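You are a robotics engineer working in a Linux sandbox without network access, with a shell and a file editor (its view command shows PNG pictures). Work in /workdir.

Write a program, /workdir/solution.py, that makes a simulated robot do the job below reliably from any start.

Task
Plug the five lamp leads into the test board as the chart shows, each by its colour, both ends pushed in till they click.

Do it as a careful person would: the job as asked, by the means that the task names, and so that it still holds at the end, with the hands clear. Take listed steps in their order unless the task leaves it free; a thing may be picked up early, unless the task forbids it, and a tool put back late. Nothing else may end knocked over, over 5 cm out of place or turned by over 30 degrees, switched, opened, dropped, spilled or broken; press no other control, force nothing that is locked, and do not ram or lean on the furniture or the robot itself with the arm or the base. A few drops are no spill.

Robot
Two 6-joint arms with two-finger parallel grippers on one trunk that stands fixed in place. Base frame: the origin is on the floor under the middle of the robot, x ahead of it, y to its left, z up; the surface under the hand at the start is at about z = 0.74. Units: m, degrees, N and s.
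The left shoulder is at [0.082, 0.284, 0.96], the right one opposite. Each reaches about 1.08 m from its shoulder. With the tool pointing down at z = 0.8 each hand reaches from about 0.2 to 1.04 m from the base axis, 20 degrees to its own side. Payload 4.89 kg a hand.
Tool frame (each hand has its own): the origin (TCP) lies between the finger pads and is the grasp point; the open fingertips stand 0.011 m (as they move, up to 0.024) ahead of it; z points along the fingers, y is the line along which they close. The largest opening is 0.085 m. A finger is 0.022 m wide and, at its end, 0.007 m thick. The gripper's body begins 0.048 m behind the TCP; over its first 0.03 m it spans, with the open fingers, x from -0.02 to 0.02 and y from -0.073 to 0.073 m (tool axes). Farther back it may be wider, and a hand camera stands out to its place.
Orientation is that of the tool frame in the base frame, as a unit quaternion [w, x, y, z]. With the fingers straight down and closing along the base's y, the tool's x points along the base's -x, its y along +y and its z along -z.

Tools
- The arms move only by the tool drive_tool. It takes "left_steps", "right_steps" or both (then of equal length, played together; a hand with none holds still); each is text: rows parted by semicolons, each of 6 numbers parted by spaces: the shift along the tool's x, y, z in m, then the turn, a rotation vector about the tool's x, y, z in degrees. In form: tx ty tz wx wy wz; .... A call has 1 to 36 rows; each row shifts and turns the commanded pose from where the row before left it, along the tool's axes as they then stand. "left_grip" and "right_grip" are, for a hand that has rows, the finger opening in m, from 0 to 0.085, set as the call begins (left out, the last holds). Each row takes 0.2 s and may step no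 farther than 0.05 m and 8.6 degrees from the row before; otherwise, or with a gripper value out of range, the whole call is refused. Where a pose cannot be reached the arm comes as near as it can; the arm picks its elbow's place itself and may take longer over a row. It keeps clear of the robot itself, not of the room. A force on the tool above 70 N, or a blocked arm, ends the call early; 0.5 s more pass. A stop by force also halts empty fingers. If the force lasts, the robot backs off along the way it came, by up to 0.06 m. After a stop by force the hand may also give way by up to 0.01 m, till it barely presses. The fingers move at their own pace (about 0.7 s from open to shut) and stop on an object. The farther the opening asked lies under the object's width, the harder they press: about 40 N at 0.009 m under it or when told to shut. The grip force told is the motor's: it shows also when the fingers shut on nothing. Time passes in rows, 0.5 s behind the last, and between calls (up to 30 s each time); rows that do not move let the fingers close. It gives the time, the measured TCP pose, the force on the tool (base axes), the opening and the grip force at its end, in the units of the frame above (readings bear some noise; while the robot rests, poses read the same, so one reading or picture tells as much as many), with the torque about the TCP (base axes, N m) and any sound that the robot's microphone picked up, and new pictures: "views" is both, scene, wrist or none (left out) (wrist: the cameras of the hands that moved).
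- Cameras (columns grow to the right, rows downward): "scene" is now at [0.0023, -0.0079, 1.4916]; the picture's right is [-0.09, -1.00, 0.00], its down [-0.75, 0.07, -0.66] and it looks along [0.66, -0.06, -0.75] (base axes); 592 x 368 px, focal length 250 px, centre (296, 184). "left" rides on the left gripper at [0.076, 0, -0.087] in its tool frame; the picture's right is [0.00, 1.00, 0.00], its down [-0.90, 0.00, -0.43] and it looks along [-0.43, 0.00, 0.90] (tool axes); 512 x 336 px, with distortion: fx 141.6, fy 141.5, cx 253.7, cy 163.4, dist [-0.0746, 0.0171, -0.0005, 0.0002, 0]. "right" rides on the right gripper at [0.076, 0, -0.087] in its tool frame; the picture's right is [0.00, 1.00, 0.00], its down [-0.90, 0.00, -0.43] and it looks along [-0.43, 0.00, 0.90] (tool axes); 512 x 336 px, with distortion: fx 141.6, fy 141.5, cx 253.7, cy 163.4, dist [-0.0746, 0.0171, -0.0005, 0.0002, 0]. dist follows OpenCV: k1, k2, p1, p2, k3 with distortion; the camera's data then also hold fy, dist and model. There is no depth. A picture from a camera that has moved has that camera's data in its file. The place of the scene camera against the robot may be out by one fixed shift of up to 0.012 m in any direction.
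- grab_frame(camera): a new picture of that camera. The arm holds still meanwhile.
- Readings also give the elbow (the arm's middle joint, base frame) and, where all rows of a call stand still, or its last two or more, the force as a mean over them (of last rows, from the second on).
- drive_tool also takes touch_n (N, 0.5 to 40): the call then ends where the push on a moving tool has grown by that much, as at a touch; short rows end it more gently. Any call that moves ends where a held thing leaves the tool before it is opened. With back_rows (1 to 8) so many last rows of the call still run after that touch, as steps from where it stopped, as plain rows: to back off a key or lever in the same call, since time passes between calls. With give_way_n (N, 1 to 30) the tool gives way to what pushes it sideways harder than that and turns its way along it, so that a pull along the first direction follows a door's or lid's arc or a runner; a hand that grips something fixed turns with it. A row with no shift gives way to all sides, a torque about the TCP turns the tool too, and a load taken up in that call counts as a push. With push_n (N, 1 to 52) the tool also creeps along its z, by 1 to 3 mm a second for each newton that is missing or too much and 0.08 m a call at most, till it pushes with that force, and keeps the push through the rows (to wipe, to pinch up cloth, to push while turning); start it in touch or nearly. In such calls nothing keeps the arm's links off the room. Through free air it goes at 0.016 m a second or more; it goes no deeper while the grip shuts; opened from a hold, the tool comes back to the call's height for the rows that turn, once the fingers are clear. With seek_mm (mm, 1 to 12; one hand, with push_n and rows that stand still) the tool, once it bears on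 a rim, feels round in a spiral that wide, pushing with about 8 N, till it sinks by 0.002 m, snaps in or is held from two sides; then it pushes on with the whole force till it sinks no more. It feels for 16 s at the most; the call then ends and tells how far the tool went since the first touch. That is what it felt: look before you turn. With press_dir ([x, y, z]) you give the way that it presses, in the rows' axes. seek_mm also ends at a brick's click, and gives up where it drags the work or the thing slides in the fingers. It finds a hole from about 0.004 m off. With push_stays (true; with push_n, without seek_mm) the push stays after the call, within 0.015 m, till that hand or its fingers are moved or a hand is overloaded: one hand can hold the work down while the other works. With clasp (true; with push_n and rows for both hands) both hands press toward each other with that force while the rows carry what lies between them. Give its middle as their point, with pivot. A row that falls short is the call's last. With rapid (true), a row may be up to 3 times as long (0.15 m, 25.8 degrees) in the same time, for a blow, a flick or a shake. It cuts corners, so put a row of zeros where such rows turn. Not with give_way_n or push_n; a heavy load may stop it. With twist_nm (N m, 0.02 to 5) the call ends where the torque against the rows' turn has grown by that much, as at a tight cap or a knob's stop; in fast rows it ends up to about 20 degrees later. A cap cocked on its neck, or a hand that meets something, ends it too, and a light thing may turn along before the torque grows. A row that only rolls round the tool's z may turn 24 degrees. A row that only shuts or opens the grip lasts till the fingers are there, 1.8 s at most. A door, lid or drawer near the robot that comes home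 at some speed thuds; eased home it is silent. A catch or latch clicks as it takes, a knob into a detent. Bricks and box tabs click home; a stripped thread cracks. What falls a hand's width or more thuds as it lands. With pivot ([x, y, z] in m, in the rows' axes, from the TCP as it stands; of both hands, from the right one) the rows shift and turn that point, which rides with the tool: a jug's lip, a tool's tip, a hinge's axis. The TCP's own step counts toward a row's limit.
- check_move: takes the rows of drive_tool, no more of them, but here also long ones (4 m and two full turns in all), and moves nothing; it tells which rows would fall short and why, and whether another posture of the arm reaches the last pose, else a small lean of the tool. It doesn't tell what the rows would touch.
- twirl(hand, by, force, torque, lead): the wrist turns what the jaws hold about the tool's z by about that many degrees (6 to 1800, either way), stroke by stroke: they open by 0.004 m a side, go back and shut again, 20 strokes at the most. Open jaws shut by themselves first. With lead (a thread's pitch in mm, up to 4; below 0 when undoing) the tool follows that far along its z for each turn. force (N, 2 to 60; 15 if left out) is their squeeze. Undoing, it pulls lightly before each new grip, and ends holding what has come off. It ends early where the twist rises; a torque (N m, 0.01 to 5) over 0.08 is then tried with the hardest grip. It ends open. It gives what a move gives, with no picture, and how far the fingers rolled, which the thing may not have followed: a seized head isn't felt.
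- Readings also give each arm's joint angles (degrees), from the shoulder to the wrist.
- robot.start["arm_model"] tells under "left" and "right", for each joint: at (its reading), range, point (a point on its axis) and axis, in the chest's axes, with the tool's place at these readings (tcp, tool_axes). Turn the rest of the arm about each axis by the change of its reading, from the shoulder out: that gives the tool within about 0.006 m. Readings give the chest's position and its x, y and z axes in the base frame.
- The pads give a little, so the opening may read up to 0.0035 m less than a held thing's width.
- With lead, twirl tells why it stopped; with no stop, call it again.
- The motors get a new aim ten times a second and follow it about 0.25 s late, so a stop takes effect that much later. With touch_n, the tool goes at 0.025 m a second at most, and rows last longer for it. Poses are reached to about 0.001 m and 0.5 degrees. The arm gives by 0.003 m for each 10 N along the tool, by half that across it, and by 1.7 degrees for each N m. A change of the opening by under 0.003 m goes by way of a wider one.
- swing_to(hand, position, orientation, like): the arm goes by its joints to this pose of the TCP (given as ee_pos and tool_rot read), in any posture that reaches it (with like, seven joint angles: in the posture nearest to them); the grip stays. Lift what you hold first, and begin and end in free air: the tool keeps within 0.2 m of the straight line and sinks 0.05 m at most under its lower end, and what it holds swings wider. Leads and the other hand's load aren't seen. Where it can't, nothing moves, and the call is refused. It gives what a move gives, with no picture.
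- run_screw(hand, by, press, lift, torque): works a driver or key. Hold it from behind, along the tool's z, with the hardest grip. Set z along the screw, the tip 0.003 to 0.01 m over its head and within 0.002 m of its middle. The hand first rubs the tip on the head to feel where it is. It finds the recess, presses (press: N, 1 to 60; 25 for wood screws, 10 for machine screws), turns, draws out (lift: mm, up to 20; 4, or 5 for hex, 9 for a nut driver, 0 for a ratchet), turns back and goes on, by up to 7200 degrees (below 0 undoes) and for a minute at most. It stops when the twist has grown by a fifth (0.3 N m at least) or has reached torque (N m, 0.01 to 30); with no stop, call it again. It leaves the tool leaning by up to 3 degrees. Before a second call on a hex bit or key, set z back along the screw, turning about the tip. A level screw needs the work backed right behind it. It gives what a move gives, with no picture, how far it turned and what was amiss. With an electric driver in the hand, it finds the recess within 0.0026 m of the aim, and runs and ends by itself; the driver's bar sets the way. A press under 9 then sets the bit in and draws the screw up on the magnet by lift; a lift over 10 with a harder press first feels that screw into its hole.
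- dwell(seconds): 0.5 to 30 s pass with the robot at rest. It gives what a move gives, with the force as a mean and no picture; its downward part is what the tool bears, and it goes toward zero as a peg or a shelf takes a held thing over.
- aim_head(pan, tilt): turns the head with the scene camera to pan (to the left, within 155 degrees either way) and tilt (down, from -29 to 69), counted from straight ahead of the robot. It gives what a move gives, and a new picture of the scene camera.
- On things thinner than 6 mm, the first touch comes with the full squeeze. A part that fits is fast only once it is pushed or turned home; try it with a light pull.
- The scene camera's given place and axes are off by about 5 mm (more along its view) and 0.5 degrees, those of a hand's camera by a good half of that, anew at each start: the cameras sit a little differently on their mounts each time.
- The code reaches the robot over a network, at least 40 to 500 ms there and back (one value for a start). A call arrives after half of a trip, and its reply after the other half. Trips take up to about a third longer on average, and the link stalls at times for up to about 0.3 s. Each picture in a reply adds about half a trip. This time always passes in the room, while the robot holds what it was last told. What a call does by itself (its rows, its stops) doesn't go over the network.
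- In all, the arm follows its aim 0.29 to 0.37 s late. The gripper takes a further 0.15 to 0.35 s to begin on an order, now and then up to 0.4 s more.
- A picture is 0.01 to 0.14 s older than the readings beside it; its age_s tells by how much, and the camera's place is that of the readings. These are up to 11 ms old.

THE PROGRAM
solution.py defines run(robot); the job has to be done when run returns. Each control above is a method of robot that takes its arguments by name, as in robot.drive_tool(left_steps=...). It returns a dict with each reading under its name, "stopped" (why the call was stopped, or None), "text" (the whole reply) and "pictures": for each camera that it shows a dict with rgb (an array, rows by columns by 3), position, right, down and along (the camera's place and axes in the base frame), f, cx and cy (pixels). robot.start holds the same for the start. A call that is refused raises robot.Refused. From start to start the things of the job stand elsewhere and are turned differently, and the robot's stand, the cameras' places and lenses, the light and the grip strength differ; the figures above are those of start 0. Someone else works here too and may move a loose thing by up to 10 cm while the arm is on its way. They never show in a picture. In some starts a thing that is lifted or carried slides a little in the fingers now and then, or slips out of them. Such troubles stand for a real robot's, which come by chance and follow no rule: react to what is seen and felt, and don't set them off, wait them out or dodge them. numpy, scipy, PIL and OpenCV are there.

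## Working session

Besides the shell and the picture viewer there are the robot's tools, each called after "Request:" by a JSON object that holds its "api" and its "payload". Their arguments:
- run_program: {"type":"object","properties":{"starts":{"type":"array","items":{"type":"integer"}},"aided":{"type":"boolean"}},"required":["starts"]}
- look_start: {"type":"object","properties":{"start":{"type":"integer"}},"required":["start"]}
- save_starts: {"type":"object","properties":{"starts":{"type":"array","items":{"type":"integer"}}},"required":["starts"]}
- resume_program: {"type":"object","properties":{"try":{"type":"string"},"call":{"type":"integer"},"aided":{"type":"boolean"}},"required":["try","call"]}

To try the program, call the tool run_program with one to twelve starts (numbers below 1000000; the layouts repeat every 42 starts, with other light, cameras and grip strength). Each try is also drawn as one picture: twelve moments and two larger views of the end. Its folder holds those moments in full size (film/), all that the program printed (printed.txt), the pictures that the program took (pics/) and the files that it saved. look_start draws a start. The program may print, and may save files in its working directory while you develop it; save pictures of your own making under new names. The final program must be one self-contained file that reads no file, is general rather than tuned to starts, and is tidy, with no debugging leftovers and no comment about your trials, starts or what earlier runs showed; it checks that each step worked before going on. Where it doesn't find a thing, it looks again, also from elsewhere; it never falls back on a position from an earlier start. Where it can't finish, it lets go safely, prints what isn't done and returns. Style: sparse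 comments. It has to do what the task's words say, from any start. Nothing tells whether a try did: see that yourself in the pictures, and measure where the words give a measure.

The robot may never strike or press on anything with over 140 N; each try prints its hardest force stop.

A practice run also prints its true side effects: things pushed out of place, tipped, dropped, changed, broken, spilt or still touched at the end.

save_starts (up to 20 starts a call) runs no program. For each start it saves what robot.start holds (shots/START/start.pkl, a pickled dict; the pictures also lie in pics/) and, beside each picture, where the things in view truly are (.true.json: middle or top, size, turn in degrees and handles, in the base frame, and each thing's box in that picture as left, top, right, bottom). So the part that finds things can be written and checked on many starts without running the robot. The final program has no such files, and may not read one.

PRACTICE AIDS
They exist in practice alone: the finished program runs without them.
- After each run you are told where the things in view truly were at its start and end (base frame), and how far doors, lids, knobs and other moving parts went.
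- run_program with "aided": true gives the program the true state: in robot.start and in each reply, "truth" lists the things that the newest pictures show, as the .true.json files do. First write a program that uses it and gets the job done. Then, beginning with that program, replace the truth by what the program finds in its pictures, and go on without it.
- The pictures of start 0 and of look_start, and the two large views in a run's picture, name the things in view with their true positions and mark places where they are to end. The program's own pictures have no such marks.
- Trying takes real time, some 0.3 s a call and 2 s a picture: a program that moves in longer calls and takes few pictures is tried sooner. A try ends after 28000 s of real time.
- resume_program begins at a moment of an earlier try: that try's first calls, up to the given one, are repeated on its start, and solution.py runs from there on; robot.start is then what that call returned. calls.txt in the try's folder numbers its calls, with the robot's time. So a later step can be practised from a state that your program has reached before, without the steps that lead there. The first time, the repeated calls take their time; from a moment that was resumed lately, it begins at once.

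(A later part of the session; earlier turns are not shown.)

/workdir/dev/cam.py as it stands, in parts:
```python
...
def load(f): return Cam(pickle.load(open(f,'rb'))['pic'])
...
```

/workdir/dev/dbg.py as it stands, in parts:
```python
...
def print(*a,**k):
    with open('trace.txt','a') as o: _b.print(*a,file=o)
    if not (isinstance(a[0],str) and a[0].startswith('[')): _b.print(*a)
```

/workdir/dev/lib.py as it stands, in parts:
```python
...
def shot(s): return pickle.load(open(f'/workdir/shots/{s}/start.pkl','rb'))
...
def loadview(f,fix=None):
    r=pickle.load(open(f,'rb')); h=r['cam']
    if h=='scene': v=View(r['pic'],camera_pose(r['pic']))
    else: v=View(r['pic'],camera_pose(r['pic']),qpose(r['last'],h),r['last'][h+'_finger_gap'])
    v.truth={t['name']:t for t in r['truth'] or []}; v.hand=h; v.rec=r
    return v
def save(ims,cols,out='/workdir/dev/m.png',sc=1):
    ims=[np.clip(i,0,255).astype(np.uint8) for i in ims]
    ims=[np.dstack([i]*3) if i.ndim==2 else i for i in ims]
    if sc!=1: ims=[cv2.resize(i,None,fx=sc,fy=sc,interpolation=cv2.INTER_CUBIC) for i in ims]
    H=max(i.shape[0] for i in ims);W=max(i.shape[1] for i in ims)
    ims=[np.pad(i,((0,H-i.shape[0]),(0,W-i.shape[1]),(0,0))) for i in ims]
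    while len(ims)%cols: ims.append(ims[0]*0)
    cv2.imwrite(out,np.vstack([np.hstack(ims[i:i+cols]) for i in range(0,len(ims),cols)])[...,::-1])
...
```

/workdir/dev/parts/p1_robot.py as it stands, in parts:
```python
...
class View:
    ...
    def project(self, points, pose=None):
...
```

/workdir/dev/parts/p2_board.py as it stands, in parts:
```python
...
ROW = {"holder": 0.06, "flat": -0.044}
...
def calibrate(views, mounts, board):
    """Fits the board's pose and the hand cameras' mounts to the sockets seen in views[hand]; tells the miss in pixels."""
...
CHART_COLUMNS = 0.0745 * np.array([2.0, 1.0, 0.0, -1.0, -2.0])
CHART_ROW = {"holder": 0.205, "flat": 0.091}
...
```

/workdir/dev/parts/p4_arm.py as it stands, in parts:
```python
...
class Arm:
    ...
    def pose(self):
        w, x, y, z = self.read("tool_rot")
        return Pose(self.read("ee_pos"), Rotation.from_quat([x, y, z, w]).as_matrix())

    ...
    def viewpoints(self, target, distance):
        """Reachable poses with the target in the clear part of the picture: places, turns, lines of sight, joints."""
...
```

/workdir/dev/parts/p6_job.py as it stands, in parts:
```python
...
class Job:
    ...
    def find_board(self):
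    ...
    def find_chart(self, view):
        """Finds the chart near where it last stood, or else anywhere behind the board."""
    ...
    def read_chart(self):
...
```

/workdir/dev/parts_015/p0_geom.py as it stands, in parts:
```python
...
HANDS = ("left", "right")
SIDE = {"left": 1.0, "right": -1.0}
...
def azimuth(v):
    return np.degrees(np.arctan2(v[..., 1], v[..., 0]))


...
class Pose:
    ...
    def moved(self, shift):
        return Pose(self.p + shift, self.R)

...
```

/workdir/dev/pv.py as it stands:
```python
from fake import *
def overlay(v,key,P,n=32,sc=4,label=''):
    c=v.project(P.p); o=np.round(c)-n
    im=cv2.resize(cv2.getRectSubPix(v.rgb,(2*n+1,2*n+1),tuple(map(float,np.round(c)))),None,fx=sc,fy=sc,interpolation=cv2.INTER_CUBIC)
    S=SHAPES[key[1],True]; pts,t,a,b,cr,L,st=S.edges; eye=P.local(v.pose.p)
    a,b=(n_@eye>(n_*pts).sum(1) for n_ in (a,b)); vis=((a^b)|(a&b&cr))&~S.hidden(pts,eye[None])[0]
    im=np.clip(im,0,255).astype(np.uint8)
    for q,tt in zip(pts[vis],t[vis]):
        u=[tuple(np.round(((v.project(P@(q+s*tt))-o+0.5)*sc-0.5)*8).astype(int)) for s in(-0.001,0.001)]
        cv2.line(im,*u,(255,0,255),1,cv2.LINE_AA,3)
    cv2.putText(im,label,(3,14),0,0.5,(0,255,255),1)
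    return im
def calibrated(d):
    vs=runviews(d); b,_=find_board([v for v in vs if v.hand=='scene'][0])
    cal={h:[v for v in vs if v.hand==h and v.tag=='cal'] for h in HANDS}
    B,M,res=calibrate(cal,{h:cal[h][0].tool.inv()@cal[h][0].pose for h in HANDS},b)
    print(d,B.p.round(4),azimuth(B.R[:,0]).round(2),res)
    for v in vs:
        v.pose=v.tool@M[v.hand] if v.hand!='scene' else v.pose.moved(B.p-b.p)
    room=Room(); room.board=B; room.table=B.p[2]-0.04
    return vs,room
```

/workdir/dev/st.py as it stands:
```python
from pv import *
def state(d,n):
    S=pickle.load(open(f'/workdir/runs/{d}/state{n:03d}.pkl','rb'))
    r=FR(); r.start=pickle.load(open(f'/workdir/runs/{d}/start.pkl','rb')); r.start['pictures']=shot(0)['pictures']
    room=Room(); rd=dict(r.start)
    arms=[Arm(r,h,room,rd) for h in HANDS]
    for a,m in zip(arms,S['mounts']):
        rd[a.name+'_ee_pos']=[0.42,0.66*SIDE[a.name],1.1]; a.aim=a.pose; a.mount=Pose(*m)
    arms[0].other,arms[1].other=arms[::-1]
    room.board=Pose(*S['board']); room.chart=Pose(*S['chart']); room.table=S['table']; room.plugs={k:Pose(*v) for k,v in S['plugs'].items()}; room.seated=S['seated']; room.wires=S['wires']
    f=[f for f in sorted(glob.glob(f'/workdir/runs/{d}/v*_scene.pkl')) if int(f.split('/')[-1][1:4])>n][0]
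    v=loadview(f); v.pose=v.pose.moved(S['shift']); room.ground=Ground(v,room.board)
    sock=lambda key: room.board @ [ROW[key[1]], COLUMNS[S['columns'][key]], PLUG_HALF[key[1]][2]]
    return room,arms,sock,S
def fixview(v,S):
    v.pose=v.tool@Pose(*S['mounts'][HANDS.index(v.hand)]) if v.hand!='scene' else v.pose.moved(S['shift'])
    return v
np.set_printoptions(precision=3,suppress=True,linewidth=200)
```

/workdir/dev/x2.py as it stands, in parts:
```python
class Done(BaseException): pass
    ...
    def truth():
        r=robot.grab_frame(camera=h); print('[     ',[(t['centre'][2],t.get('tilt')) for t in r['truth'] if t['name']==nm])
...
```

Request:
{"api": "run_program", "payload": {"starts": [5,41,2,18,29,6,12,7,10,11,13,15], "aided": true}}

```text
start 5: the program ran to its end; ended at 1016 s after 315 calls; force stops 0; side effects: none; picture: runs/019_start5/film.png
truly, at the start (base frame, m): red lamp lead middle [0.817, -0.364, 0.744]; red holder plug middle [0.967, -0.371, 0.75], turned -93.0 degrees; red banded flat plug middle [0.667, -0.356, 0.747], turned -93.0 degrees; yellow lamp lead middle [0.876, 0.195, 0.744]; yellow holder plug middle [1.024, 0.223, 0.75], turned -79.0 degrees; yellow banded flat plug middle [0.729, 0.167, 0.747], turned -79.0 degrees; green lamp lead middle [0.747, 0.302, 0.751]; green holder plug middle [0.899, 0.309, 0.75], turned -87.0 degrees; green banded flat plug middle [0.599, 0.293, 0.748], turned -87.0 degrees; blue lamp lead middle [0.901, -0.328, 0.744]; blue holder plug middle [1.044, -0.375, 0.75], turned -108.0 degrees; blue banded flat plug middle [0.758, -0.283, 0.747], turned -108.0 degrees; black lamp lead middle [0.806, 0.278, 0.744]; black holder plug middle [0.956, 0.257, 0.75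], turned -98.0 degrees; black banded flat plug middle [0.658, 0.298, 0.747], turned -98.0 degrees
truly, at the end (base frame, m): red lamp lead middle [0.799, -0.022, 0.86]; red holder plug middle [0.84, 0.04, 0.786], turned 18.0 degrees; red banded flat plug middle [0.736, -0.08, 0.787], turned -90.0 degrees; yellow lamp lead middle [0.8, 0.008, 0.859]; yellow holder plug middle [0.84, -0.02, 0.787], turned -20.0 degrees; yellow banded flat plug middle [0.736, 0.04, 0.787], turned -91.0 degrees; green lamp lead middle [0.797, -0.041, 0.86]; green holder plug middle [0.84, -0.08, 0.786], turned -32.0 degrees; green banded flat plug middle [0.736, -0.02, 0.787], turned -90.0 degrees; blue lamp lead middle [0.791, -0.16, 0.862]; blue holder plug middle [0.84, -0.14, 0.786], turned -147.0 degrees; blue banded flat plug middle [0.736, -0.2, 0.787], turned -91.0 degrees; black lamp lead middle [0.793, -0.16, 0.864]; black holder plug middle [0.84, -0.201, 0.787], turned -128.0 degrees; black banded flat plug middle [0.736, -0.14, 0.787], turned -90.0 degrees
Setback: the blue holder plug is not where it was.
All five leads are plugged in.
real 1595 cpu 190

start 41: the program ran to its end; ended at 1122 s after 325 calls; force stops 0; side effects: none; picture: runs/019_start41/film.png
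truly, at the start (base frame, m): red lamp lead middle [0.757, -0.309, 0.744]; red holder plug middle [0.905, -0.337, 0.75], turned -101.0 degrees; red banded flat plug middle [0.609, -0.28, 0.747], turned -101.0 degrees; yellow lamp lead middle [0.663, 0.237, 0.754]; yellow holder plug middle [0.802, 0.297, 0.75], turned -68.0 degrees; yellow banded flat plug middle [0.524, 0.182, 0.747], turned -68.0 degrees; green lamp lead middle [0.75, 0.375, 0.744]; green holder plug middle [0.891, 0.43, 0.75], turned -68.0 degrees; green banded flat plug middle [0.611, 0.32, 0.747], turned -68.0 degrees; blue lamp lead middle [0.659, -0.223, 0.744]; blue holder plug middle [0.805, -0.262, 0.75], turned -105.0 degrees; blue banded flat plug middle [0.514, -0.184, 0.747], turned -105.0 degrees; black lamp lead middle [0.795, 0.248, 0.744]; black holder plug middle [0.946, 0.259, 0.75], turned -86.0 degrees; black banded flat plug middle [0.646, 0.237, 0.747], turned -86.0 degrees; dust boot middle [0.72, 0.67, 0.755], turned -90.0 degrees
truly, at the end (base frame, m): red lamp lead middle [0.673, 0.104, 0.838]; red holder plug middle [0.74, 0.141, 0.787], turned 176.0 degrees; red banded flat plug middle [0.636, 0.02, 0.787], turned -89.0 degrees; yellow lamp lead middle [0.712, 0.131, 0.825]; yellow holder plug middle [0.74, 0.08, 0.787], turned -75.0 degrees; yellow banded flat plug middle [0.636, 0.14, 0.787], turned -89.0 degrees; green lamp lead middle [0.696, 0.046, 0.864]; green holder plug middle [0.74, 0.02, 0.786], turned -76.0 degrees; green banded flat plug middle [0.636, 0.08, 0.787], turned -89.0 degrees; blue lamp lead middle [0.688, -0.055, 0.862]; blue holder plug middle [0.74, -0.04, 0.786], turned -135.0 degrees; blue banded flat plug middle [0.636, -0.1,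 0.787], turned -90.0 degrees; black lamp lead middle [0.69, -0.067, 0.866]; black holder plug middle [0.74, -0.101, 0.787], turned -103.0 degrees; black banded flat plug middle [0.636, -0.04, 0.787], turned -90.0 degrees; lamp holder middle [0.61, 0.68, 0.76], turned -90.0 degrees
truly, parts that move: brown mailer left front ear turns from 90 (shut) to 0 (open) degrees: -0 at the start, -0 to -0 on the way, -0 at the end
Setback: the right arm was stopped: stopped in row 5 (right hand): the held thing left the tool; the commanded pose is now the measured one.
All five leads are plugged in.
real 1767 cpu 225

start 2: the program ran to its end; ended at 971 s after 305 calls; force stops 0; side effects: none; picture: runs/019_start2/film.png
truly, at the start (base frame, m): red lamp lead middle [0.71, -0.394, 0.744]; red holder plug middle [0.861, -0.38, 0.75], turned -85.0 degrees; red banded flat plug middle [0.561, -0.408, 0.747], turned -85.0 degrees; yellow lamp lead middle [0.72, 0.188, 0.744]; yellow holder plug middle [0.87, 0.17, 0.75], turned -97.0 degrees; yellow banded flat plug middle [0.571, 0.205, 0.747], turned -97.0 degrees; green lamp lead middle [0.798, 0.325, 0.744]; green holder plug middle [0.942, 0.37, 0.75], turned -73.0 degrees; green banded flat plug middle [0.655, 0.28, 0.748], turned -73.0 degrees; blue lamp lead middle [0.712, -0.199, 0.747]; blue holder plug middle [0.863, -0.223, 0.75], turned -103.0 degrees; blue banded flat plug middle [0.57, -0.154, 0.747], turned -104.0 degrees; black lamp lead middle [0.682, 0.303, 0.744]; black holder plug middle [0.826, 0.259, 0.75], turned -107.0 degrees; black banded flat plug middle [0.539, 0.347, 0.747], turned -107.0 degrees
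truly, at the end (base frame, m): red lamp lead middle [0.723, 0.051, 0.844]; red holder plug middle [0.79, 0.09, 0.786], turned -159.0 degrees; red banded flat plug middle [0.686, -0.03, 0.787], turned -89.0 degrees; yellow lamp lead middle [0.757, 0.073, 0.825]; yellow holder plug middle [0.79, 0.029, 0.787], turned -73.0 degrees; yellow banded flat plug middle [0.686, 0.09, 0.787], turned -90.0 degrees; green lamp lead middle [0.75, -0.009, 0.862]; green holder plug middle [0.79, -0.03, 0.786], turned -24.0 degrees; green banded flat plug middle [0.686, 0.03, 0.787], turned -90.0 degrees; blue lamp lead middle [0.747, -0.135, 0.863]; blue holder plug middle [0.79, -0.09, 0.786], turned -152.0 degrees; blue banded flat plug middle [0.686, -0.15, 0.787], turned -91.0 degrees; black lamp lead middle [0.752, -0.109, 0.86]; black holder plug middle [0.791, -0.151, 0.788], turned -146.0 degrees; black banded flat plug middle [0.686, -0.09, 0.787], turned -90.0 degrees; lamp holder middle [0.66, 0.63, 0.76], turned -90.0 degrees
truly, parts that move: brown mailer left front ear turns from 90 (shut) to 0 (open) degrees: -0 at the start, -0 to -0 on the way, -0 at the end; brown mailer left inner wall turns from 90 (shut) to 0 (open) degrees: -0 at the start, -0 to -0 on the way, -0 at the end
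All five leads are plugged in.
real 1587 cpu 188

start 18: the program ran to its end; ended at 1040 s after 302 calls; force stops 0; side effects: none; picture: runs/019_start18/film.png
truly, at the start (base frame, m): red lamp lead middle [0.777, -0.258, 0.745]; red holder plug middle [0.925, -0.227, 0.75], turned -78.0 degrees; red banded flat plug middle [0.631, -0.29, 0.748], turned -77.0 degrees; yellow lamp lead middle [0.641, 0.251, 0.744]; yellow holder plug middle [0.79, 0.276, 0.75], turned -80.0 degrees; yellow banded flat plug middle [0.493, 0.226, 0.747], turned -80.0 degrees; green lamp lead middle [0.752, 0.356, 0.747]; green holder plug middle [0.897, 0.318, 0.75], turned -106.0 degrees; green banded flat plug middle [0.608, 0.404, 0.747], turned -107.0 degrees; blue lamp lead middle [0.693, -0.262, 0.744]; blue holder plug middle [0.844, -0.269, 0.75], turned -92.0 degrees; blue banded flat plug middle [0.543, -0.255, 0.747], turned -93.0 degrees; black lamp lead middle [0.692, 0.328, 0.744]; black holder plug middle [0.842, 0.341, 0.75], turned -85.0 degrees; black banded flat plug middle [0.542, 0.315, 0.747], turned -85.0 degrees; dust boot middle [0.72, 0.67, 0.755], turned -90.0 degrees
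truly, at the end (base frame, m): red lamp lead middle [0.677, 0.094, 0.855]; red holder plug middle [0.74, 0.14, 0.786], turned -117.0 degrees; red banded flat plug middle [0.636, 0.02, 0.787], turned -89.0 degrees; yellow lamp lead middle [0.704, 0.124, 0.812]; yellow holder plug middle [0.74, 0.08, 0.786], turned -88.0 degrees; yellow banded flat plug middle [0.636, 0.14, 0.787], turned -89.0 degrees; green lamp lead middle [0.703, 0.044, 0.86]; green holder plug middle [0.74, 0.02, 0.786], turned -46.0 degrees; green banded flat plug middle [0.636, 0.08, 0.787], turned -90.0 degrees; blue lamp lead middle [0.698, -0.065, 0.862]; blue holder plug middle [0.74, -0.041, 0.787], turned -90.0 degrees; blue banded flat plug middle [0.636, -0.1, 0.787], turned -90.0 degrees; black lamp lead middle [0.695, -0.063, 0.863]; black holder plug middle [0.74, -0.1, 0.786], turned -89.0 degrees; black banded flat plug middle [0.636, -0.04, 0.787], turned -90.0 degrees; lamp holder middle [0.61, 0.68, 0.76], turned -90.0 degrees
truly, parts that move: brown mailer left front ear turns from 90 (shut) to 0 (open) degrees: -0 at the start, -0 to -0 on the way, -0 at the end
All five leads are plugged in.
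real 1584 cpu 197

start 29: the program ran to its end; ended at 1133 s after 368 calls; force stops 0; side effects: none; picture: runs/019_start29/film.png
truly, at the start (base frame, m): red lamp lead middle [0.644, -0.404, 0.744]; red holder plug middle [0.795, -0.416, 0.75], turned -94.0 degrees; red banded flat plug middle [0.495, -0.394, 0.748], turned -94.0 degrees; yellow lamp lead middle [0.631, 0.144, 0.744]; yellow holder plug middle [0.776, 0.185, 0.75], turned -74.0 degrees; yellow banded flat plug middle [0.487, 0.102, 0.747], turned -74.0 degrees; green lamp lead middle [0.632, 0.239, 0.744]; green holder plug middle [0.783, 0.258, 0.75], turned -80.0 degrees; green banded flat plug middle [0.486, 0.207, 0.747], turned -80.0 degrees; blue lamp lead middle [0.551, -0.373, 0.744]; blue holder plug middle [0.696, -0.328, 0.75], turned -72.0 degrees; blue banded flat plug middle [0.408, -0.418, 0.747], turned -72.0 degrees; black lamp lead middle [0.545, 0.222, 0.744]; black holder plug middle [0.695, 0.231, 0.75], turned -86.0 degrees; black banded flat plug middle [0.395, 0.212, 0.747], turned -86.0 degrees; wiring chart middle [0.87, -0.12, 0.873], turned -95.0 degrees
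truly, at the end (base frame, m): red lamp lead middle [0.599, -0.02, 0.857]; red holder plug middle [0.64, 0.04, 0.786], turned -7.0 degrees; red banded flat plug middle [0.535, -0.08, 0.787], turned -90.0 degrees; yellow lamp lead middle [0.589, 0.009, 0.865]; yellow holder plug middle [0.64, -0.02, 0.786], turned -114.0 degrees; yellow banded flat plug middle [0.536, 0.04, 0.787], turned -90.0 degrees; green lamp lead middle [0.599, -0.05, 0.861]; green holder plug middle [0.64, -0.08, 0.786], turned -39.0 degrees; green banded flat plug middle [0.536, -0.02, 0.787], turned -90.0 degrees; blue lamp lead middle [0.603, -0.167, 0.861]; blue holder plug middle [0.64, -0.14, 0.786], turned -45.0 degrees; blue banded flat plug middle [0.536, -0.2, 0.787], turned -90.0 degrees; black lamp lead middle [0.594, -0.159, 0.862]; black holder plug middle [0.64, -0.201, 0.786], turned -115.0 degrees; black banded flat plug middle [0.536, -0.14, 0.787], turned -90.0 degrees; lamp holder middle [0.51, 0.58, 0.76], turned -90.0 degrees
All five leads are plugged in.
real 1693 cpu 212

start 6: the program ran to its end; ended at 1214 s after 343 calls; force stops 0; side effects: none; picture: runs/019_start6/film.png
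truly, at the start (base frame, m): red lamp lead middle [0.654, -0.271, 0.744]; red holder plug middle [0.79, -0.333, 0.75], turned -110.0 degrees; red banded flat plug middle [0.52, -0.205, 0.747], turned -115.0 degrees; yellow lamp lead middle [0.681, 0.133, 0.746]; yellow holder plug middle [0.829, 0.111, 0.75], turned -94.0 degrees; yellow banded flat plug middle [0.529, 0.129, 0.747], turned -93.0 degrees; green lamp lead middle [0.694, 0.288, 0.744]; green holder plug middle [0.836, 0.238, 0.75], turned -110.0 degrees; green banded flat plug middle [0.552, 0.338, 0.747], turned -110.0 degrees; blue lamp lead middle [0.723, -0.282, 0.745]; blue holder plug middle [0.874, -0.295, 0.75], turned -98.0 degrees; blue banded flat plug middle [0.574, -0.281, 0.748], turned -88.0 degrees; black lamp lead middle [0.766, 0.284, 0.745]; black holder plug middle [0.916, 0.274, 0.75], turned -94.0 degrees; black banded flat plug middle [0.616, 0.295, 0.748], turned -94.0 degrees; coiled holder lead middle [0.62, -0.65, 0.749], turned -60.0 degrees
truly, at the end (base frame, m): red lamp lead middle [0.705, 0.024, 0.856]; red holder plug middle [0.74, 0.09, 0.786], turned 30.0 degrees; red banded flat plug middle [0.636, -0.03, 0.787], turned -91.0 degrees; yellow lamp lead middle [0.695, 0.065, 0.864]; yellow holder plug middle [0.74, 0.03, 0.786], turned -44.0 degrees; yellow banded flat plug middle [0.636, 0.09, 0.787], turned -91.0 degrees; green lamp lead middle [0.701, 0.023, 0.854]; green holder plug middle [0.74, -0.03, 0.787], turned -75.0 degrees; green banded flat plug middle [0.636, 0.03, 0.787], turned -90.0 degrees; blue lamp lead middle [0.704, -0.116, 0.86]; blue holder plug middle [0.74, -0.09, 0.786], turned -44.0 degrees; blue banded flat plug middle [0.636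, -0.15, 0.787], turned -90.0 degrees; black lamp lead middle [0.695, -0.112, 0.861]; black holder plug middle [0.74, -0.151, 0.787], turned -97.0 degrees; black banded flat plug middle [0.636, -0.09, 0.787], turned -89.0 degrees; lamp holder middle [0.61, 0.63, 0.76], turned -90.0 degrees
truly, parts that move: brown mailer left inner wall turns from 90 (shut) to 0 (open) degrees: -0 at the start, -0 to -0 on the way, -0 at the end; brown mailer left front ear turns from 90 (shut) to 0 (open) degrees: -0 at the start, -0 to -0 on the way, -0 at the end
Setback: the red flat plug did not click in.
All five leads are plugged in.
real 1864 cpu 157

start 12: the program ran to its end; ended at 1341 s after 388 calls; force stops 0; side effects: none; picture: runs/019_start12/film.png
truly, at the start (base frame, m): red lamp lead middle [0.733, -0.336, 0.744]; red holder plug middle [0.881, -0.37, 0.75], turned -103.0 degrees; red banded flat plug middle [0.587, -0.302, 0.747], turned -103.0 degrees; yellow lamp lead middle [0.834, 0.21, 0.744]; yellow holder plug middle [0.985, 0.211, 0.75], turned -89.0 degrees; yellow banded flat plug middle [0.684, 0.208, 0.747], turned -89.0 degrees; green lamp lead middle [0.799, 0.292, 0.744]; green holder plug middle [0.951, 0.293, 0.75], turned -90.0 degrees; green banded flat plug middle [0.649, 0.291, 0.747], turned -90.0 degrees; blue lamp lead middle [0.778, -0.17, 0.744]; blue holder plug middle [0.925, -0.201, 0.75], turned -104.0 degrees; blue banded flat plug middle [0.633, -0.128, 0.747], turned -104.0 degrees; black lamp lead middle [0.876, 0.301, 0.744]; black holder plug middle [1.024, 0.273, 0.75], turned -101.0 degrees; black banded flat plug middle [0.728, 0.329, 0.747], turned -101.0 degrees
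truly, at the end (base frame, m): red lamp lead middle [0.81, 0.067, 0.845]; red holder plug middle [0.84, 0.14, 0.786], turned 66.0 degrees; red banded flat plug middle [0.736, 0.02, 0.787], turned -89.0 degrees; yellow lamp lead middle [0.788, 0.078, 0.831]; yellow holder plug middle [0.84, 0.08, 0.786], turned -44.0 degrees; yellow banded flat plug middle [0.736, 0.14, 0.787], turned -91.0 degrees; green lamp lead middle [0.795, 0.028, 0.856]; green holder plug middle [0.84, 0.02, 0.786], turned -60.0 degrees; green banded flat plug middle [0.736, 0.079, 0.788], turned -90.0 degrees; blue lamp lead middle [0.793, -0.065, 0.867]; blue holder plug middle [0.84, -0.04, 0.786], turned -122.0 degrees; blue banded flat plug middle [0.736, -0.1, 0.787], turned -90.0 degrees; black lamp lead middle [0.798, -0.07, 0.844]; black holder plug middle [0.84, -0.101, 0.786], turned -118.0 degrees; black banded flat plug middle [0.736, -0.04, 0.787], turned -90.0 degrees; brown mailer left front ear middle [0.632, -0.798, 0.741], turned to -0.0 degrees (shut 90.0, open 0.0)
truly, parts that move: brown mailer left front ear turns from 90 (shut) to 0 (open) degrees: -0 at the start, -0 to -0 on the way, -0 at the end; brown mailer left inner wall turns from 90 (shut) to 0 (open) degrees: -0 at the start, -0 to -0 on the way, -0 at the end
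Setback: the blue holder plug is not where it was.
Setback: the blue holder plug is held askew.
While laying the lead down, the right arm was stopped: stopped in row 1 (right hand): the held thing left the tool; the commanded pose is now the measured one.
The green holder plug does not look home.
solution.py:1600: UserWarning: Gimbal lock detected. Setting third angle to zero since it is not possible to uniquely determine all angles.
  TRACE("plan", plan)
All five leads are plugged in.
real 1945 cpu 221

start 7: the program ran to its end; ended at 910 s after 287 calls; force stops 0; side effects: none; picture: runs/019_start7/film.png
truly, at the start (base frame, m): red lamp lead middle [0.805, -0.323, 0.744]; red holder plug middle [0.954, -0.348, 0.75], turned -100.0 degrees; red banded flat plug middle [0.657, -0.298, 0.747], turned -100.0 degrees; yellow lamp lead middle [0.693, 0.263, 0.744]; yellow holder plug middle [0.841, 0.288, 0.75], turned -80.0 degrees; yellow banded flat plug middle [0.545, 0.238, 0.747], turned -80.0 degrees; green lamp lead middle [0.779, 0.44, 0.744]; green holder plug middle [0.93, 0.442, 0.75], turned -89.0 degrees; green banded flat plug middle [0.63, 0.438, 0.747], turned -89.0 degrees; blue lamp lead middle [0.791, -0.268, 0.744]; blue holder plug middle [0.938, -0.303, 0.75], turned -104.0 degrees; blue banded flat plug middle [0.645, -0.232, 0.747], turned -104.0 degrees; black lamp lead middle [0.803, 0.313, 0.744]; black holder plug middle [0.951, 0.281, 0.75], turned -100.0 degrees; black banded flat plug middle [0.655, 0.332, 0.747], turned -100.0 degrees; wiring chart middle [0.974, 0.019, 0.873], turned -82.0 degrees
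truly, at the end (base frame, m): red lamp lead middle [0.754, 0.075, 0.857]; red holder plug middle [0.79, 0.14, 0.786], turned 59.0 degrees; red banded flat plug middle [0.686, 0.02, 0.787], turned -91.0 degrees; yellow lamp lead middle [0.749, 0.111, 0.854]; yellow holder plug middle [0.79, 0.08, 0.786], turned -75.0 degrees; yellow banded flat plug middle [0.686, 0.14, 0.787], turned -90.0 degrees; green lamp lead middle [0.753, 0.069, 0.853]; green holder plug middle [0.79, 0.02, 0.786], turned -58.0 degrees; green banded flat plug middle [0.686, 0.08, 0.787], turned -91.0 degrees; blue lamp lead middle [0.748, -0.065, 0.86]; blue holder plug middle [0.79, -0.041, 0.787], turned -105.0 degrees; blue banded flat plug middle [0.686, -0.1, 0.787], turned -89.0 degrees; black lamp lead middle [0.748, -0.058, 0.861]; black holder plug middle [0.791, -0.101, 0.787], turned -104.0 degrees; black banded flat plug middle [0.686, -0.04, 0.787], turned -90.0 degrees; brown mailer left front ear middle [0.582, -0.798, 0.741], turned to -0.0 degrees (shut 90.0, open 0.0)
truly, parts that move: brown mailer left front ear turns from 90 (shut) to 0 (open) degrees: -0 at the start, -0 to -0 on the way, -0 at the end; brown mailer left inner wall turns from 90 (shut) to 0 (open) degrees: -0 at the start, -0 to -0 on the way, -0 at the end; brown mailer left wall top turns from 90 (shut) to 0 (open) degrees: -0 at the start, -0 to -0 on the way, -0 at the end
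All five leads are plugged in.
real 1448 cpu 146

start 10: the program ran to its end; ended at 870 s after 290 calls; force stops 0; side effects: none; picture: runs/019_start10/film.png
truly, at the start (base frame, m): red lamp lead middle [0.583, -0.452, 0.744]; red holder plug middle [0.733, -0.435, 0.75], turned -83.0 degrees; red banded flat plug middle [0.434, -0.471, 0.747], turned -83.0 degrees; yellow lamp lead middle [0.614, 0.172, 0.744]; yellow holder plug middle [0.765, 0.178, 0.75], turned -88.0 degrees; yellow banded flat plug middle [0.464, 0.165, 0.747], turned -88.0 degrees; green lamp lead middle [0.655, 0.354, 0.744]; green holder plug middle [0.806, 0.359, 0.75], turned -88.0 degrees; green banded flat plug middle [0.506, 0.349, 0.747], turned -88.0 degrees; blue lamp lead middle [0.652, -0.363, 0.744]; blue holder plug middle [0.803, -0.365, 0.75], turned -91.0 degrees; blue banded flat plug middle [0.502, -0.362, 0.747], turned -91.0 degrees; black lamp lead middle [0.562, 0.169, 0.745]; black holder plug middle [0.704, 0.217, 0.75], turned -76.0 degrees; black banded flat plug middle [0.412, 0.144, 0.747], turned -76.0 degrees; wiring chart middle [0.821, -0.067, 0.873], turned -91.0 degrees
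truly, at the end (base frame, m): red lamp lead middle [0.581, -0.009, 0.858]; red holder plug middle [0.641, 0.04, 0.787], turned -133.0 degrees; red banded flat plug middle [0.536, -0.08, 0.787], turned -90.0 degrees; yellow lamp lead middle [0.594, 0.001, 0.862]; yellow holder plug middle [0.64, -0.021, 0.787], turned -91.0 degrees; yellow banded flat plug middle [0.536, 0.04, 0.787], turned -90.0 degrees; green lamp lead middle [0.597, -0.058, 0.862]; green holder plug middle [0.64, -0.08, 0.786], turned -46.0 degrees; green banded flat plug middle [0.536, -0.02, 0.787], turned -90.0 degrees; blue lamp lead middle [0.597, -0.159, 0.862]; blue holder plug middle [0.64, -0.14, 0.786], turned -90.0 degrees; blue banded flat plug middle [0.536, -0.2, 0.787], turned -90.0 degrees; black lamp lead middle [0.594, -0.181, 0.865]; black holder plug middle [0.641, -0.201, 0.787], turned -104.0 degrees; black banded flat plug middle [0.536, -0.14, 0.787], turned -90.0 degrees; lamp holder middle [0.51, 0.58, 0.76], turned -90.0 degrees
All five leads are plugged in.
real 1367 cpu 139

start 11: the program ran to its end; ended at 908 s after 292 calls; force stops 0; side effects: none; picture: runs/019_start11/film.png
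truly, at the start (base frame, m): red lamp lead middle [0.725, -0.502, 0.744]; red holder plug middle [0.875, -0.494, 0.75], turned -87.0 degrees; red banded flat plug middle [0.575, -0.51, 0.747], turned -87.0 degrees; yellow lamp lead middle [0.735, 0.077, 0.744]; yellow holder plug middle [0.886, 0.079, 0.75], turned -89.0 degrees; yellow banded flat plug middle [0.585, 0.073, 0.747], turned -89.0 degrees; green lamp lead middle [0.816, 0.283, 0.744]; green holder plug middle [0.966, 0.297, 0.75], turned -85.0 degrees; green banded flat plug middle [0.666, 0.27, 0.747], turned -85.0 degrees; blue lamp lead middle [0.701, -0.372, 0.744]; blue holder plug middle [0.852, -0.372, 0.75], turned -90.0 degrees; blue banded flat plug middle [0.551, -0.373, 0.747], turned -90.0 degrees; black lamp lead middle [0.747, 0.152, 0.744]; black holder plug middle [0.896, 0.125, 0.75], turned -100.0 degrees; black banded flat plug middle [0.6, 0.179, 0.747], turned -100.0 degrees
truly, at the end (base frame, m): red lamp lead middle [0.747, -0.07, 0.86]; red holder plug middle [0.79, -0.01, 0.786], turned 12.0 degrees; red banded flat plug middle [0.686, -0.13, 0.787], turned -89.0 degrees; yellow lamp lead middle [0.745, -0.038, 0.862]; yellow holder plug middle [0.79, -0.07, 0.786], turned -58.0 degrees; yellow banded flat plug middle [0.686, -0.01, 0.787], turned -91.0 degrees; green lamp lead middle [0.747, -0.105, 0.863]; green holder plug middle [0.79, -0.13, 0.786], turned -60.0 degrees; green banded flat plug middle [0.686, -0.07, 0.787], turned -90.0 degrees; blue lamp lead middle [0.754, -0.219, 0.861]; blue holder plug middle [0.79, -0.191, 0.787], turned -60.0 degrees; blue banded flat plug middle [0.686, -0.25, 0.787], turned -91.0 degrees; black lamp lead middle [0.746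, -0.21, 0.861]; black holder plug middle [0.79, -0.251, 0.786], turned -114.0 degrees; black banded flat plug middle [0.686, -0.19, 0.787], turned -90.0 degrees; lamp holder middle [0.66, 0.53, 0.76], turned -90.0 degrees
truly, parts that move: brown mailer left inner wall turns from 90 (shut) to 0 (open) degrees: -0 at the start, -0 to -0 on the way, -0 at the end; brown mailer left outer wall turns from 90 (shut) to 0 (open) degrees: -0 at the start, -0 to -0 on the way, -0 at the end; brown mailer left lid wing turns from 90 (shut) to 0 (open) degrees: 0 at the start, 0 to 0 on the way, 0 at the end; brown mailer left wall top turns from 90 (shut) to 0 (open) degrees: -0 at the start, -0 to -0 on the way, -0 at the end
All five leads are plugged in.
real 1426 cpu 136

start 13: the program ran to its end; ended at 1007 s after 294 calls; force stops 0; side effects: none; picture: runs/019_start13/film.png
truly, at the start (base frame, m): red lamp lead middle [0.69, -0.323, 0.744]; red holder plug middle [0.841, -0.325, 0.75], turned -91.0 degrees; red banded flat plug middle [0.54, -0.321, 0.747], turned -91.0 degrees; yellow lamp lead middle [0.611, 0.269, 0.744]; yellow holder plug middle [0.762, 0.28, 0.75], turned -95.0 degrees; yellow banded flat plug middle [0.468, 0.227, 0.747], turned -70.0 degrees; green lamp lead middle [0.608, 0.41, 0.744]; green holder plug middle [0.759, 0.422, 0.75], turned -86.0 degrees; green banded flat plug middle [0.459, 0.398, 0.747], turned -86.0 degrees; blue lamp lead middle [0.609, -0.255, 0.744]; blue holder plug middle [0.759, -0.27, 0.75], turned -95.0 degrees; blue banded flat plug middle [0.46, -0.241, 0.747], turned -95.0 degrees; black lamp lead middle [0.583, 0.26, 0.746]; black holder plug middle [0.728, 0.216,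 0.75], turned -108.0 degrees; black banded flat plug middle [0.438, 0.297, 0.747], turned -103.0 degrees; dust boot middle [0.67, 0.67, 0.755], turned -90.0 degrees
truly, at the end (base frame, m): red lamp lead middle [0.63, 0.094, 0.858]; red holder plug middle [0.69, 0.14, 0.786], turned -143.0 degrees; red banded flat plug middle [0.586, 0.02, 0.788], turned -90.0 degrees; yellow lamp lead middle [0.643, 0.1, 0.864]; yellow holder plug middle [0.69, 0.079, 0.787], turned -88.0 degrees; yellow banded flat plug middle [0.586, 0.14, 0.787], turned -89.0 degrees; green lamp lead middle [0.648, 0.044, 0.863]; green holder plug middle [0.69, 0.02, 0.786], turned -55.0 degrees; green banded flat plug middle [0.586, 0.08, 0.787], turned -89.0 degrees; blue lamp lead middle [0.645, -0.058, 0.861]; blue holder plug middle [0.69, -0.04, 0.786], turned -90.0 degrees; blue banded flat plug middle [0.586, -0.1, 0.787], turned -89.0 degrees; black lamp lead middle [0.643, -0.063, 0.863]; black holder plug middle [0.69, -0.1, 0.786], turned -89.0 degrees; black banded flat plug middle [0.586, -0.04, 0.787], turned -90.0 degrees; lamp holder middle [0.56, 0.68, 0.76], turned -90.0 degrees
All five leads are plugged in.
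real 1506 cpu 142

start 15: the program ran to its end; ended at 58 s after 23 calls; force stops 0; side effects: none; picture: runs/019_start15/film.png
truly, at the start (base frame, m): red lamp lead middle [0.808, -0.429, 0.744]; red holder plug middle [0.959, -0.427, 0.75], turned -89.0 degrees; red banded flat plug middle [0.658, -0.432, 0.747], turned -89.0 degrees; yellow lamp lead middle [0.795, 0.172, 0.744]; yellow holder plug middle [0.945, 0.194, 0.75], turned -82.0 degrees; yellow banded flat plug middle [0.647, 0.15, 0.747], turned -82.0 degrees; green lamp lead middle [0.771, 0.282, 0.744]; green holder plug middle [0.921, 0.269, 0.75], turned -95.0 degrees; green banded flat plug middle [0.622, 0.295, 0.747], turned -95.0 degrees; blue lamp lead middle [0.704, -0.344, 0.744]; blue holder plug middle [0.855, -0.337, 0.75], turned -87.0 degrees; blue banded flat plug middle [0.554, -0.351, 0.747], turned -88.0 degrees; black lamp lead middle [0.687, 0.254, 0.744]; black holder plug middle [0.832, 0.218, 0.75], turned -107.0 degrees; black banded flat plug middle [0.544, 0.304, 0.747], turned -107.0 degrees; coiled holder lead middle [0.67, -0.7, 0.749], turned -60.0 degrees
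truly, at the end (base frame, m): red lamp lead middle [0.808, -0.429, 0.744]; red holder plug middle [0.959, -0.427, 0.75], turned -89.0 degrees; red banded flat plug middle [0.658, -0.432, 0.747], turned -89.0 degrees; yellow lamp lead middle [0.795, 0.172, 0.744]; yellow holder plug middle [0.945, 0.194, 0.75], turned -82.0 degrees; yellow banded flat plug middle [0.647, 0.15, 0.747], turned -82.0 degrees; green lamp lead middle [0.771, 0.282, 0.744]; green holder plug middle [0.921, 0.269, 0.75], turned -95.0 degrees; green banded flat plug middle [0.622, 0.295, 0.747], turned -95.0 degrees; blue lamp lead middle [0.704, -0.344, 0.744]; blue holder plug middle [0.855, -0.337, 0.75], turned -87.0 degrees; blue banded flat plug middle [0.554, -0.351, 0.747], turned -88.0 degrees; black lamp lead middle [0.687, 0.254, 0.744]; black holder plug middle [0.832, 0.218, 0.75], turned -107.0 degrees; black banded flat plug middle [0.544, 0.304, 0.747], turned -107.0 degrees; lamp holder middle [0.66, 0.58, 0.76], turned -90.0 degrees
Giving up: the chart could not be read.
Not plugged in: red flat plug, red holder plug, yellow flat plug, yellow holder plug, green flat plug, green holder plug, blue flat plug, blue holder plug, black flat plug, black holder plug.
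real 114 cpu 14
```

```bash
cd /workdir/dev; cp -r parts parts_019; cut -c1-200 ../runs/019_start15/log.txt; ls ../runs/019_start15; cat vv.py
```

```text
1 scene drive_tool {'left_grip': 0.085} left rows 15 t 3.7 [0.4199, 0.6613, 1.1004] F [-0.8, 0.3, -1.0] gap 0.0854/0.1 J [-51.9, -10.6, 0.0, 105.8, 95.1, 90.0, -51.9]  
2 scene drive_tool {'right_grip': 0.085} right rows 13 t 7.0 [0.4184, -0.662, 1.1014] F [-0.8, -0.7, 0.7] gap 0.0851/0.1 J [-52.0, -10.8, 0.0, 105.8, 95.1, 90.0, -52.0]  
3 scene grab_frame {'camera': 'scene'}
4 cal drive_tool {'left_grip': 0.085} left rows 24 t 17.0 [0.6754, -0.1116, 0.8555] F [-0.2, 0.1, -0.5] gap 0.0854/0.1 J [35.3, 49.7, 0.0, 63.8, 119.9, 103.4, -115.5]  
5 cal grab_frame {'camera': 'left'}
6 cal drive_tool {'left_grip': 0.085} left rows 11 t 20.0 [0.6711, -0.1084, 0.8552] F [0.6, 0.1, 0.2] gap 0.0854/0.0 J [39.8, 56.8, 0.0, 50.7, 101.7, 119.7, -168.5]  
7 cal grab_frame {'camera': 'left'}
8 cal drive_tool {'left_grip': 0.085} left rows 14 t 23.7 [0.7243, -0.1032, 0.8686] F [0.7, -0.7, 0.5] gap 0.0854/0.1 J [26.3, 64.8, 0.0, 27.9, 81.4, 80.3, -94.9]  
9 cal grab_frame {'camera': 'left'}
10 cal drive_tool {'left_grip': 0.085} left rows 10 t 26.5 [0.7196, -0.0884, 0.8719] F [-0.2, 0.1, -0.1] gap 0.0854/0.2 J [25.9, 47.0, 0.0, 68.1, 127.7, 81.5, -33.1]  
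11 cal grab_frame {'camera': 'left'}
12 cal drive_tool {} left rows 23 t 32.0 [0.4217, 0.6614, 1.1004] F [0.0, 0.3, 0.1] gap 0.0854/0.1 J [-51.7, -10.4, 0.0, 105.6, 95.1, 89.9, -51.7]  
13 cal drive_tool {'right_grip': 0.085} right rows 20 t 36.7 [0.7651, -0.0837, 0.858] F [0.2, -0.1, 0.7] gap 0.0851/0.0 J [14.5, 54.9, 0.0, 48.0, 88.5, 86.4, 14.1]  
14 cal grab_frame {'camera': 'right'}
15 cal drive_tool {'right_grip': 0.085} right rows 11 t 39.8 [0.7209, -0.0796, 0.87] F [0.3, 0.1, -0.2] gap 0.0851/0.2 J [13.3, 36.5, 0.0, 87.0, 134.1, 79.3, -45.5]  
16 cal grab_frame {'camera': 'right'}
17 cal drive_tool {'right_grip': 0.085} right rows 14 t 43.4 [0.7156, -0.0638, 0.8694] F [-0.6, 0.2, -1.1] gap 0.0851/0.1 J [17.9, 49.2, 0.0, 57.0, 91.4, 89.3, -132.1]  
18 cal grab_frame {'camera': 'right'}
19 cal drive_tool {'right_grip': 0.085} right rows 10 t 46.3 [0.6766, -0.0119, 0.8219] F [0.5, -0.8, -0.3] gap 0.0851/0.1 J [36.3, 51.5, 0.0, 72.9, 118.8, 134.7, -81.5]  
20 cal grab_frame {'camera': 'right'}
21 cal drive_tool {} right rows 21 t 51.3 [0.4207, -0.6614, 1.1009] F [-0.4, -0.4, 0.4] gap 0.0851/0.1 J [-51.8, -10.6, 0.0, 105.7, 95.2, 89.9, -52.1]  
22 scene grab_frame {'camera': 'scene'}
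23 scene grab_frame {'camera': 'scene'}
calls.txt
film
film.png
log.txt
pics
printed.txt
solution.py
start.pkl
trace.txt
v003_scene.pkl
v005_left.pkl
v007_left.pkl
v009_left.pkl
v011_left.pkl
v014_right.pkl
v016_right.pkl
v018_right.pkl
v020_right.pkl
v022_scene.pkl
v023_scene.pkl
from lib import *
# vv.py cols scale run:n,n,n run:n ...
ims=[]; sc=float(sys.argv[2])
for a in sys.argv[3:]:
    d,ns=a.split(':')
    for n in ns.split(','):
        v=loadview(glob.glob(f'/workdir/runs/{d}/v{int(n):03d}_*.pkl')[0]); im=v.rgb
        if v.hand=='scene':
            S=pickle.load(open(sorted(glob.glob(f'/workdir/runs/{d}/state*.pkl'))[0],'rb')); c=v.project(S['board'][0]).astype(int)
            im=cv2.resize(np.pad(im,((200,200),(200,200),(0,0)))[c[1]+200-75:c[1]+200+60,c[0]+200-88:c[0]+200+88],None,fx=2,fy=2,interpolation=cv2.INTER_CUBIC)
        else: im=im[:270,80:432]
        im=cv2.resize(np.clip(im,0,255).astype(np.uint8),None,fx=sc,fy=sc,interpolation=cv2.INTER_CUBIC); cv2.putText(im,d[4:]+' '+n+' '+v.rec['tag'],(4,16),0,0.5,(255,0,255),2); ims.append(im)
save(ims,int(sys.argv[1]))
```

View /workdir/runs/019_start15/film.png

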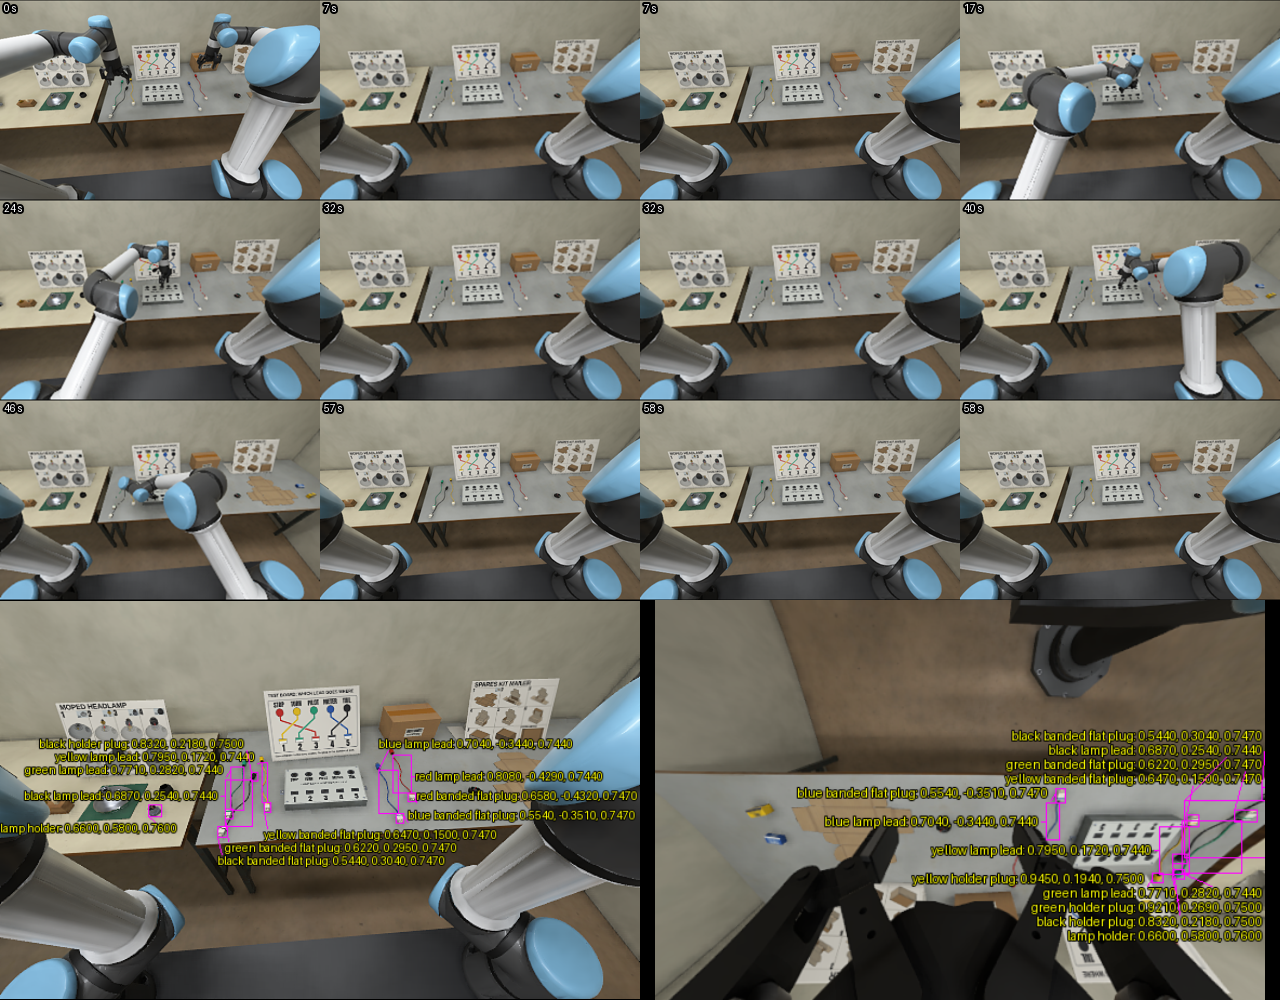

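```bash
cd /workdir/dev; python - <<'E'
from lib import *
v=loadview('/workdir/runs/019_start15/v022_scene.pkl'); save([v.rgb],1,sc=2.2)
for k,t in v.truth.items():
    if 'chart' in k or 'board' in k: print(t)
E
```

```text
(no output)
```

View /workdir/dev/m.png

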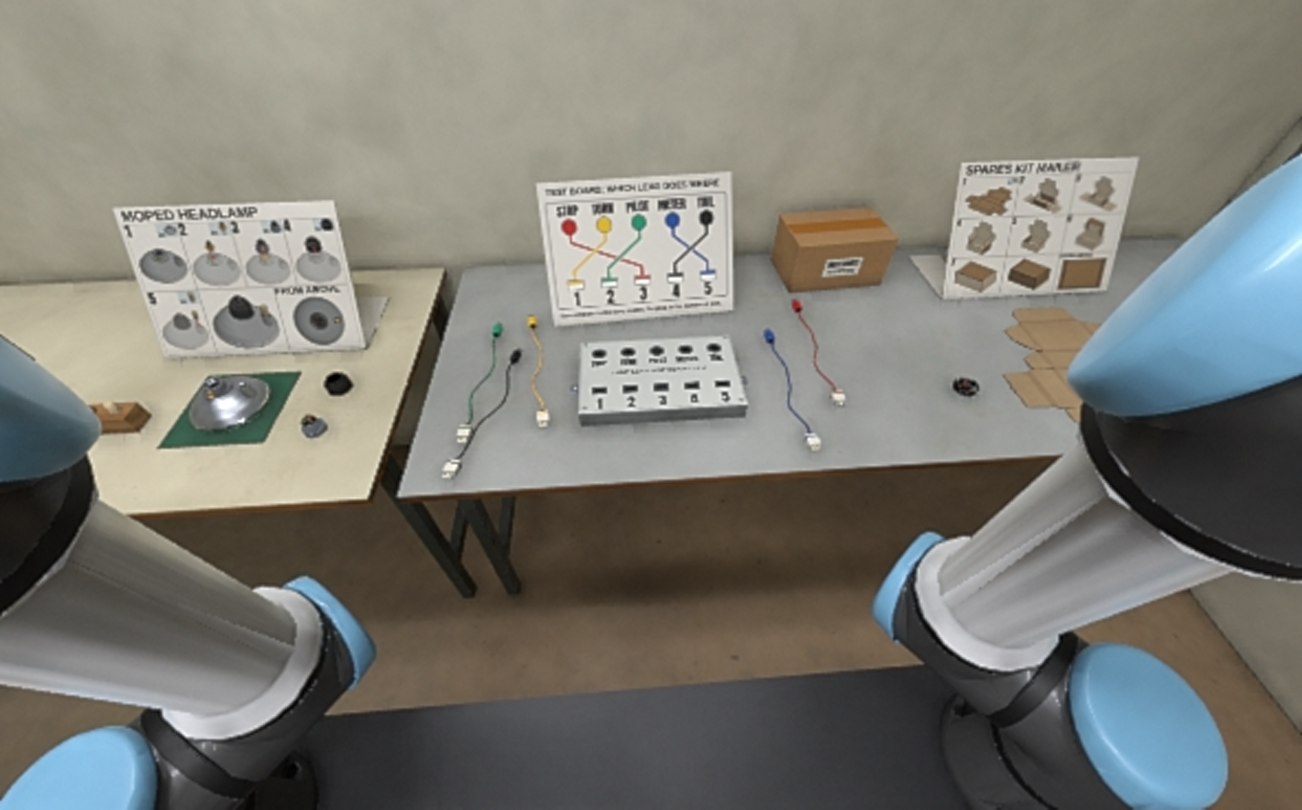

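```bash
cd /workdir/dev; cat > t37.py <<'E'
from st import *
d='/workdir/runs/019_start15'
r=FR(); r.start=pickle.load(open(d+'/start.pkl','rb')); r.start['pictures']=shot(15)['pictures']
J=Job(r); room=J.room
for a in J.arms: J.readings[a.name+'_ee_pos']=[0.42,0.66*SIDE[a.name],1.1]; a.aim=a.pose
v=loadview(d+'/v003_scene.pkl'); rough,m=find_board(v); room.board=rough; print(rough.p,m)
J.find_chart(v); print(room.chart.p,azimuth(room.chart.R[:,0]))
V={h:[loadview(f) for f in sorted(glob.glob(d+f'/v*_{h}.pkl'))] for h in HANDS}
board,mounts,miss=calibrate(V,{a.name:a.mount for a in J.arms},rough); print(board.p,miss); room.board=board; sh=board.p-rough.p
v=loadview(d+'/v022_scene.pkl'); v.pose=v.pose.moved(sh); J.find_chart(v); chart=room.chart; print(chart.p,azimuth(chart.R[:,0]),sh)
print(read_chart(v,chart))
for dist in (0.27,0.31,0.32,0.36):
    print([len(a.viewpoints(chart@[0.15,0,0.005],dist)[0]) for a in J.arms])
im=v.rgb.copy()
for kind in ROW:
    for c in CHART_COLUMNS: q=v.project(chart@[CHART_ROW[kind],c,0]); im[int(round(q[1])),int(round(q[0]))]=(255,0,255)
save([im[70:160,235:345]],1,sc=8)
E
python t37.py
```

```text
[ 0.718 -0.084  0.78 ] 0.6165794
[ 0.945 -0.07   0.74 ] 2.7759003480333293
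[ 0.73 -0.08  0.78] 0.05482970775147322
[ 0.957 -0.066  0.74 ] 2.7741592108745796 [ 0.012  0.004 -0.   ]
None
[0, 0]
[0, 0]
[0, 0]
[0, 0]
```

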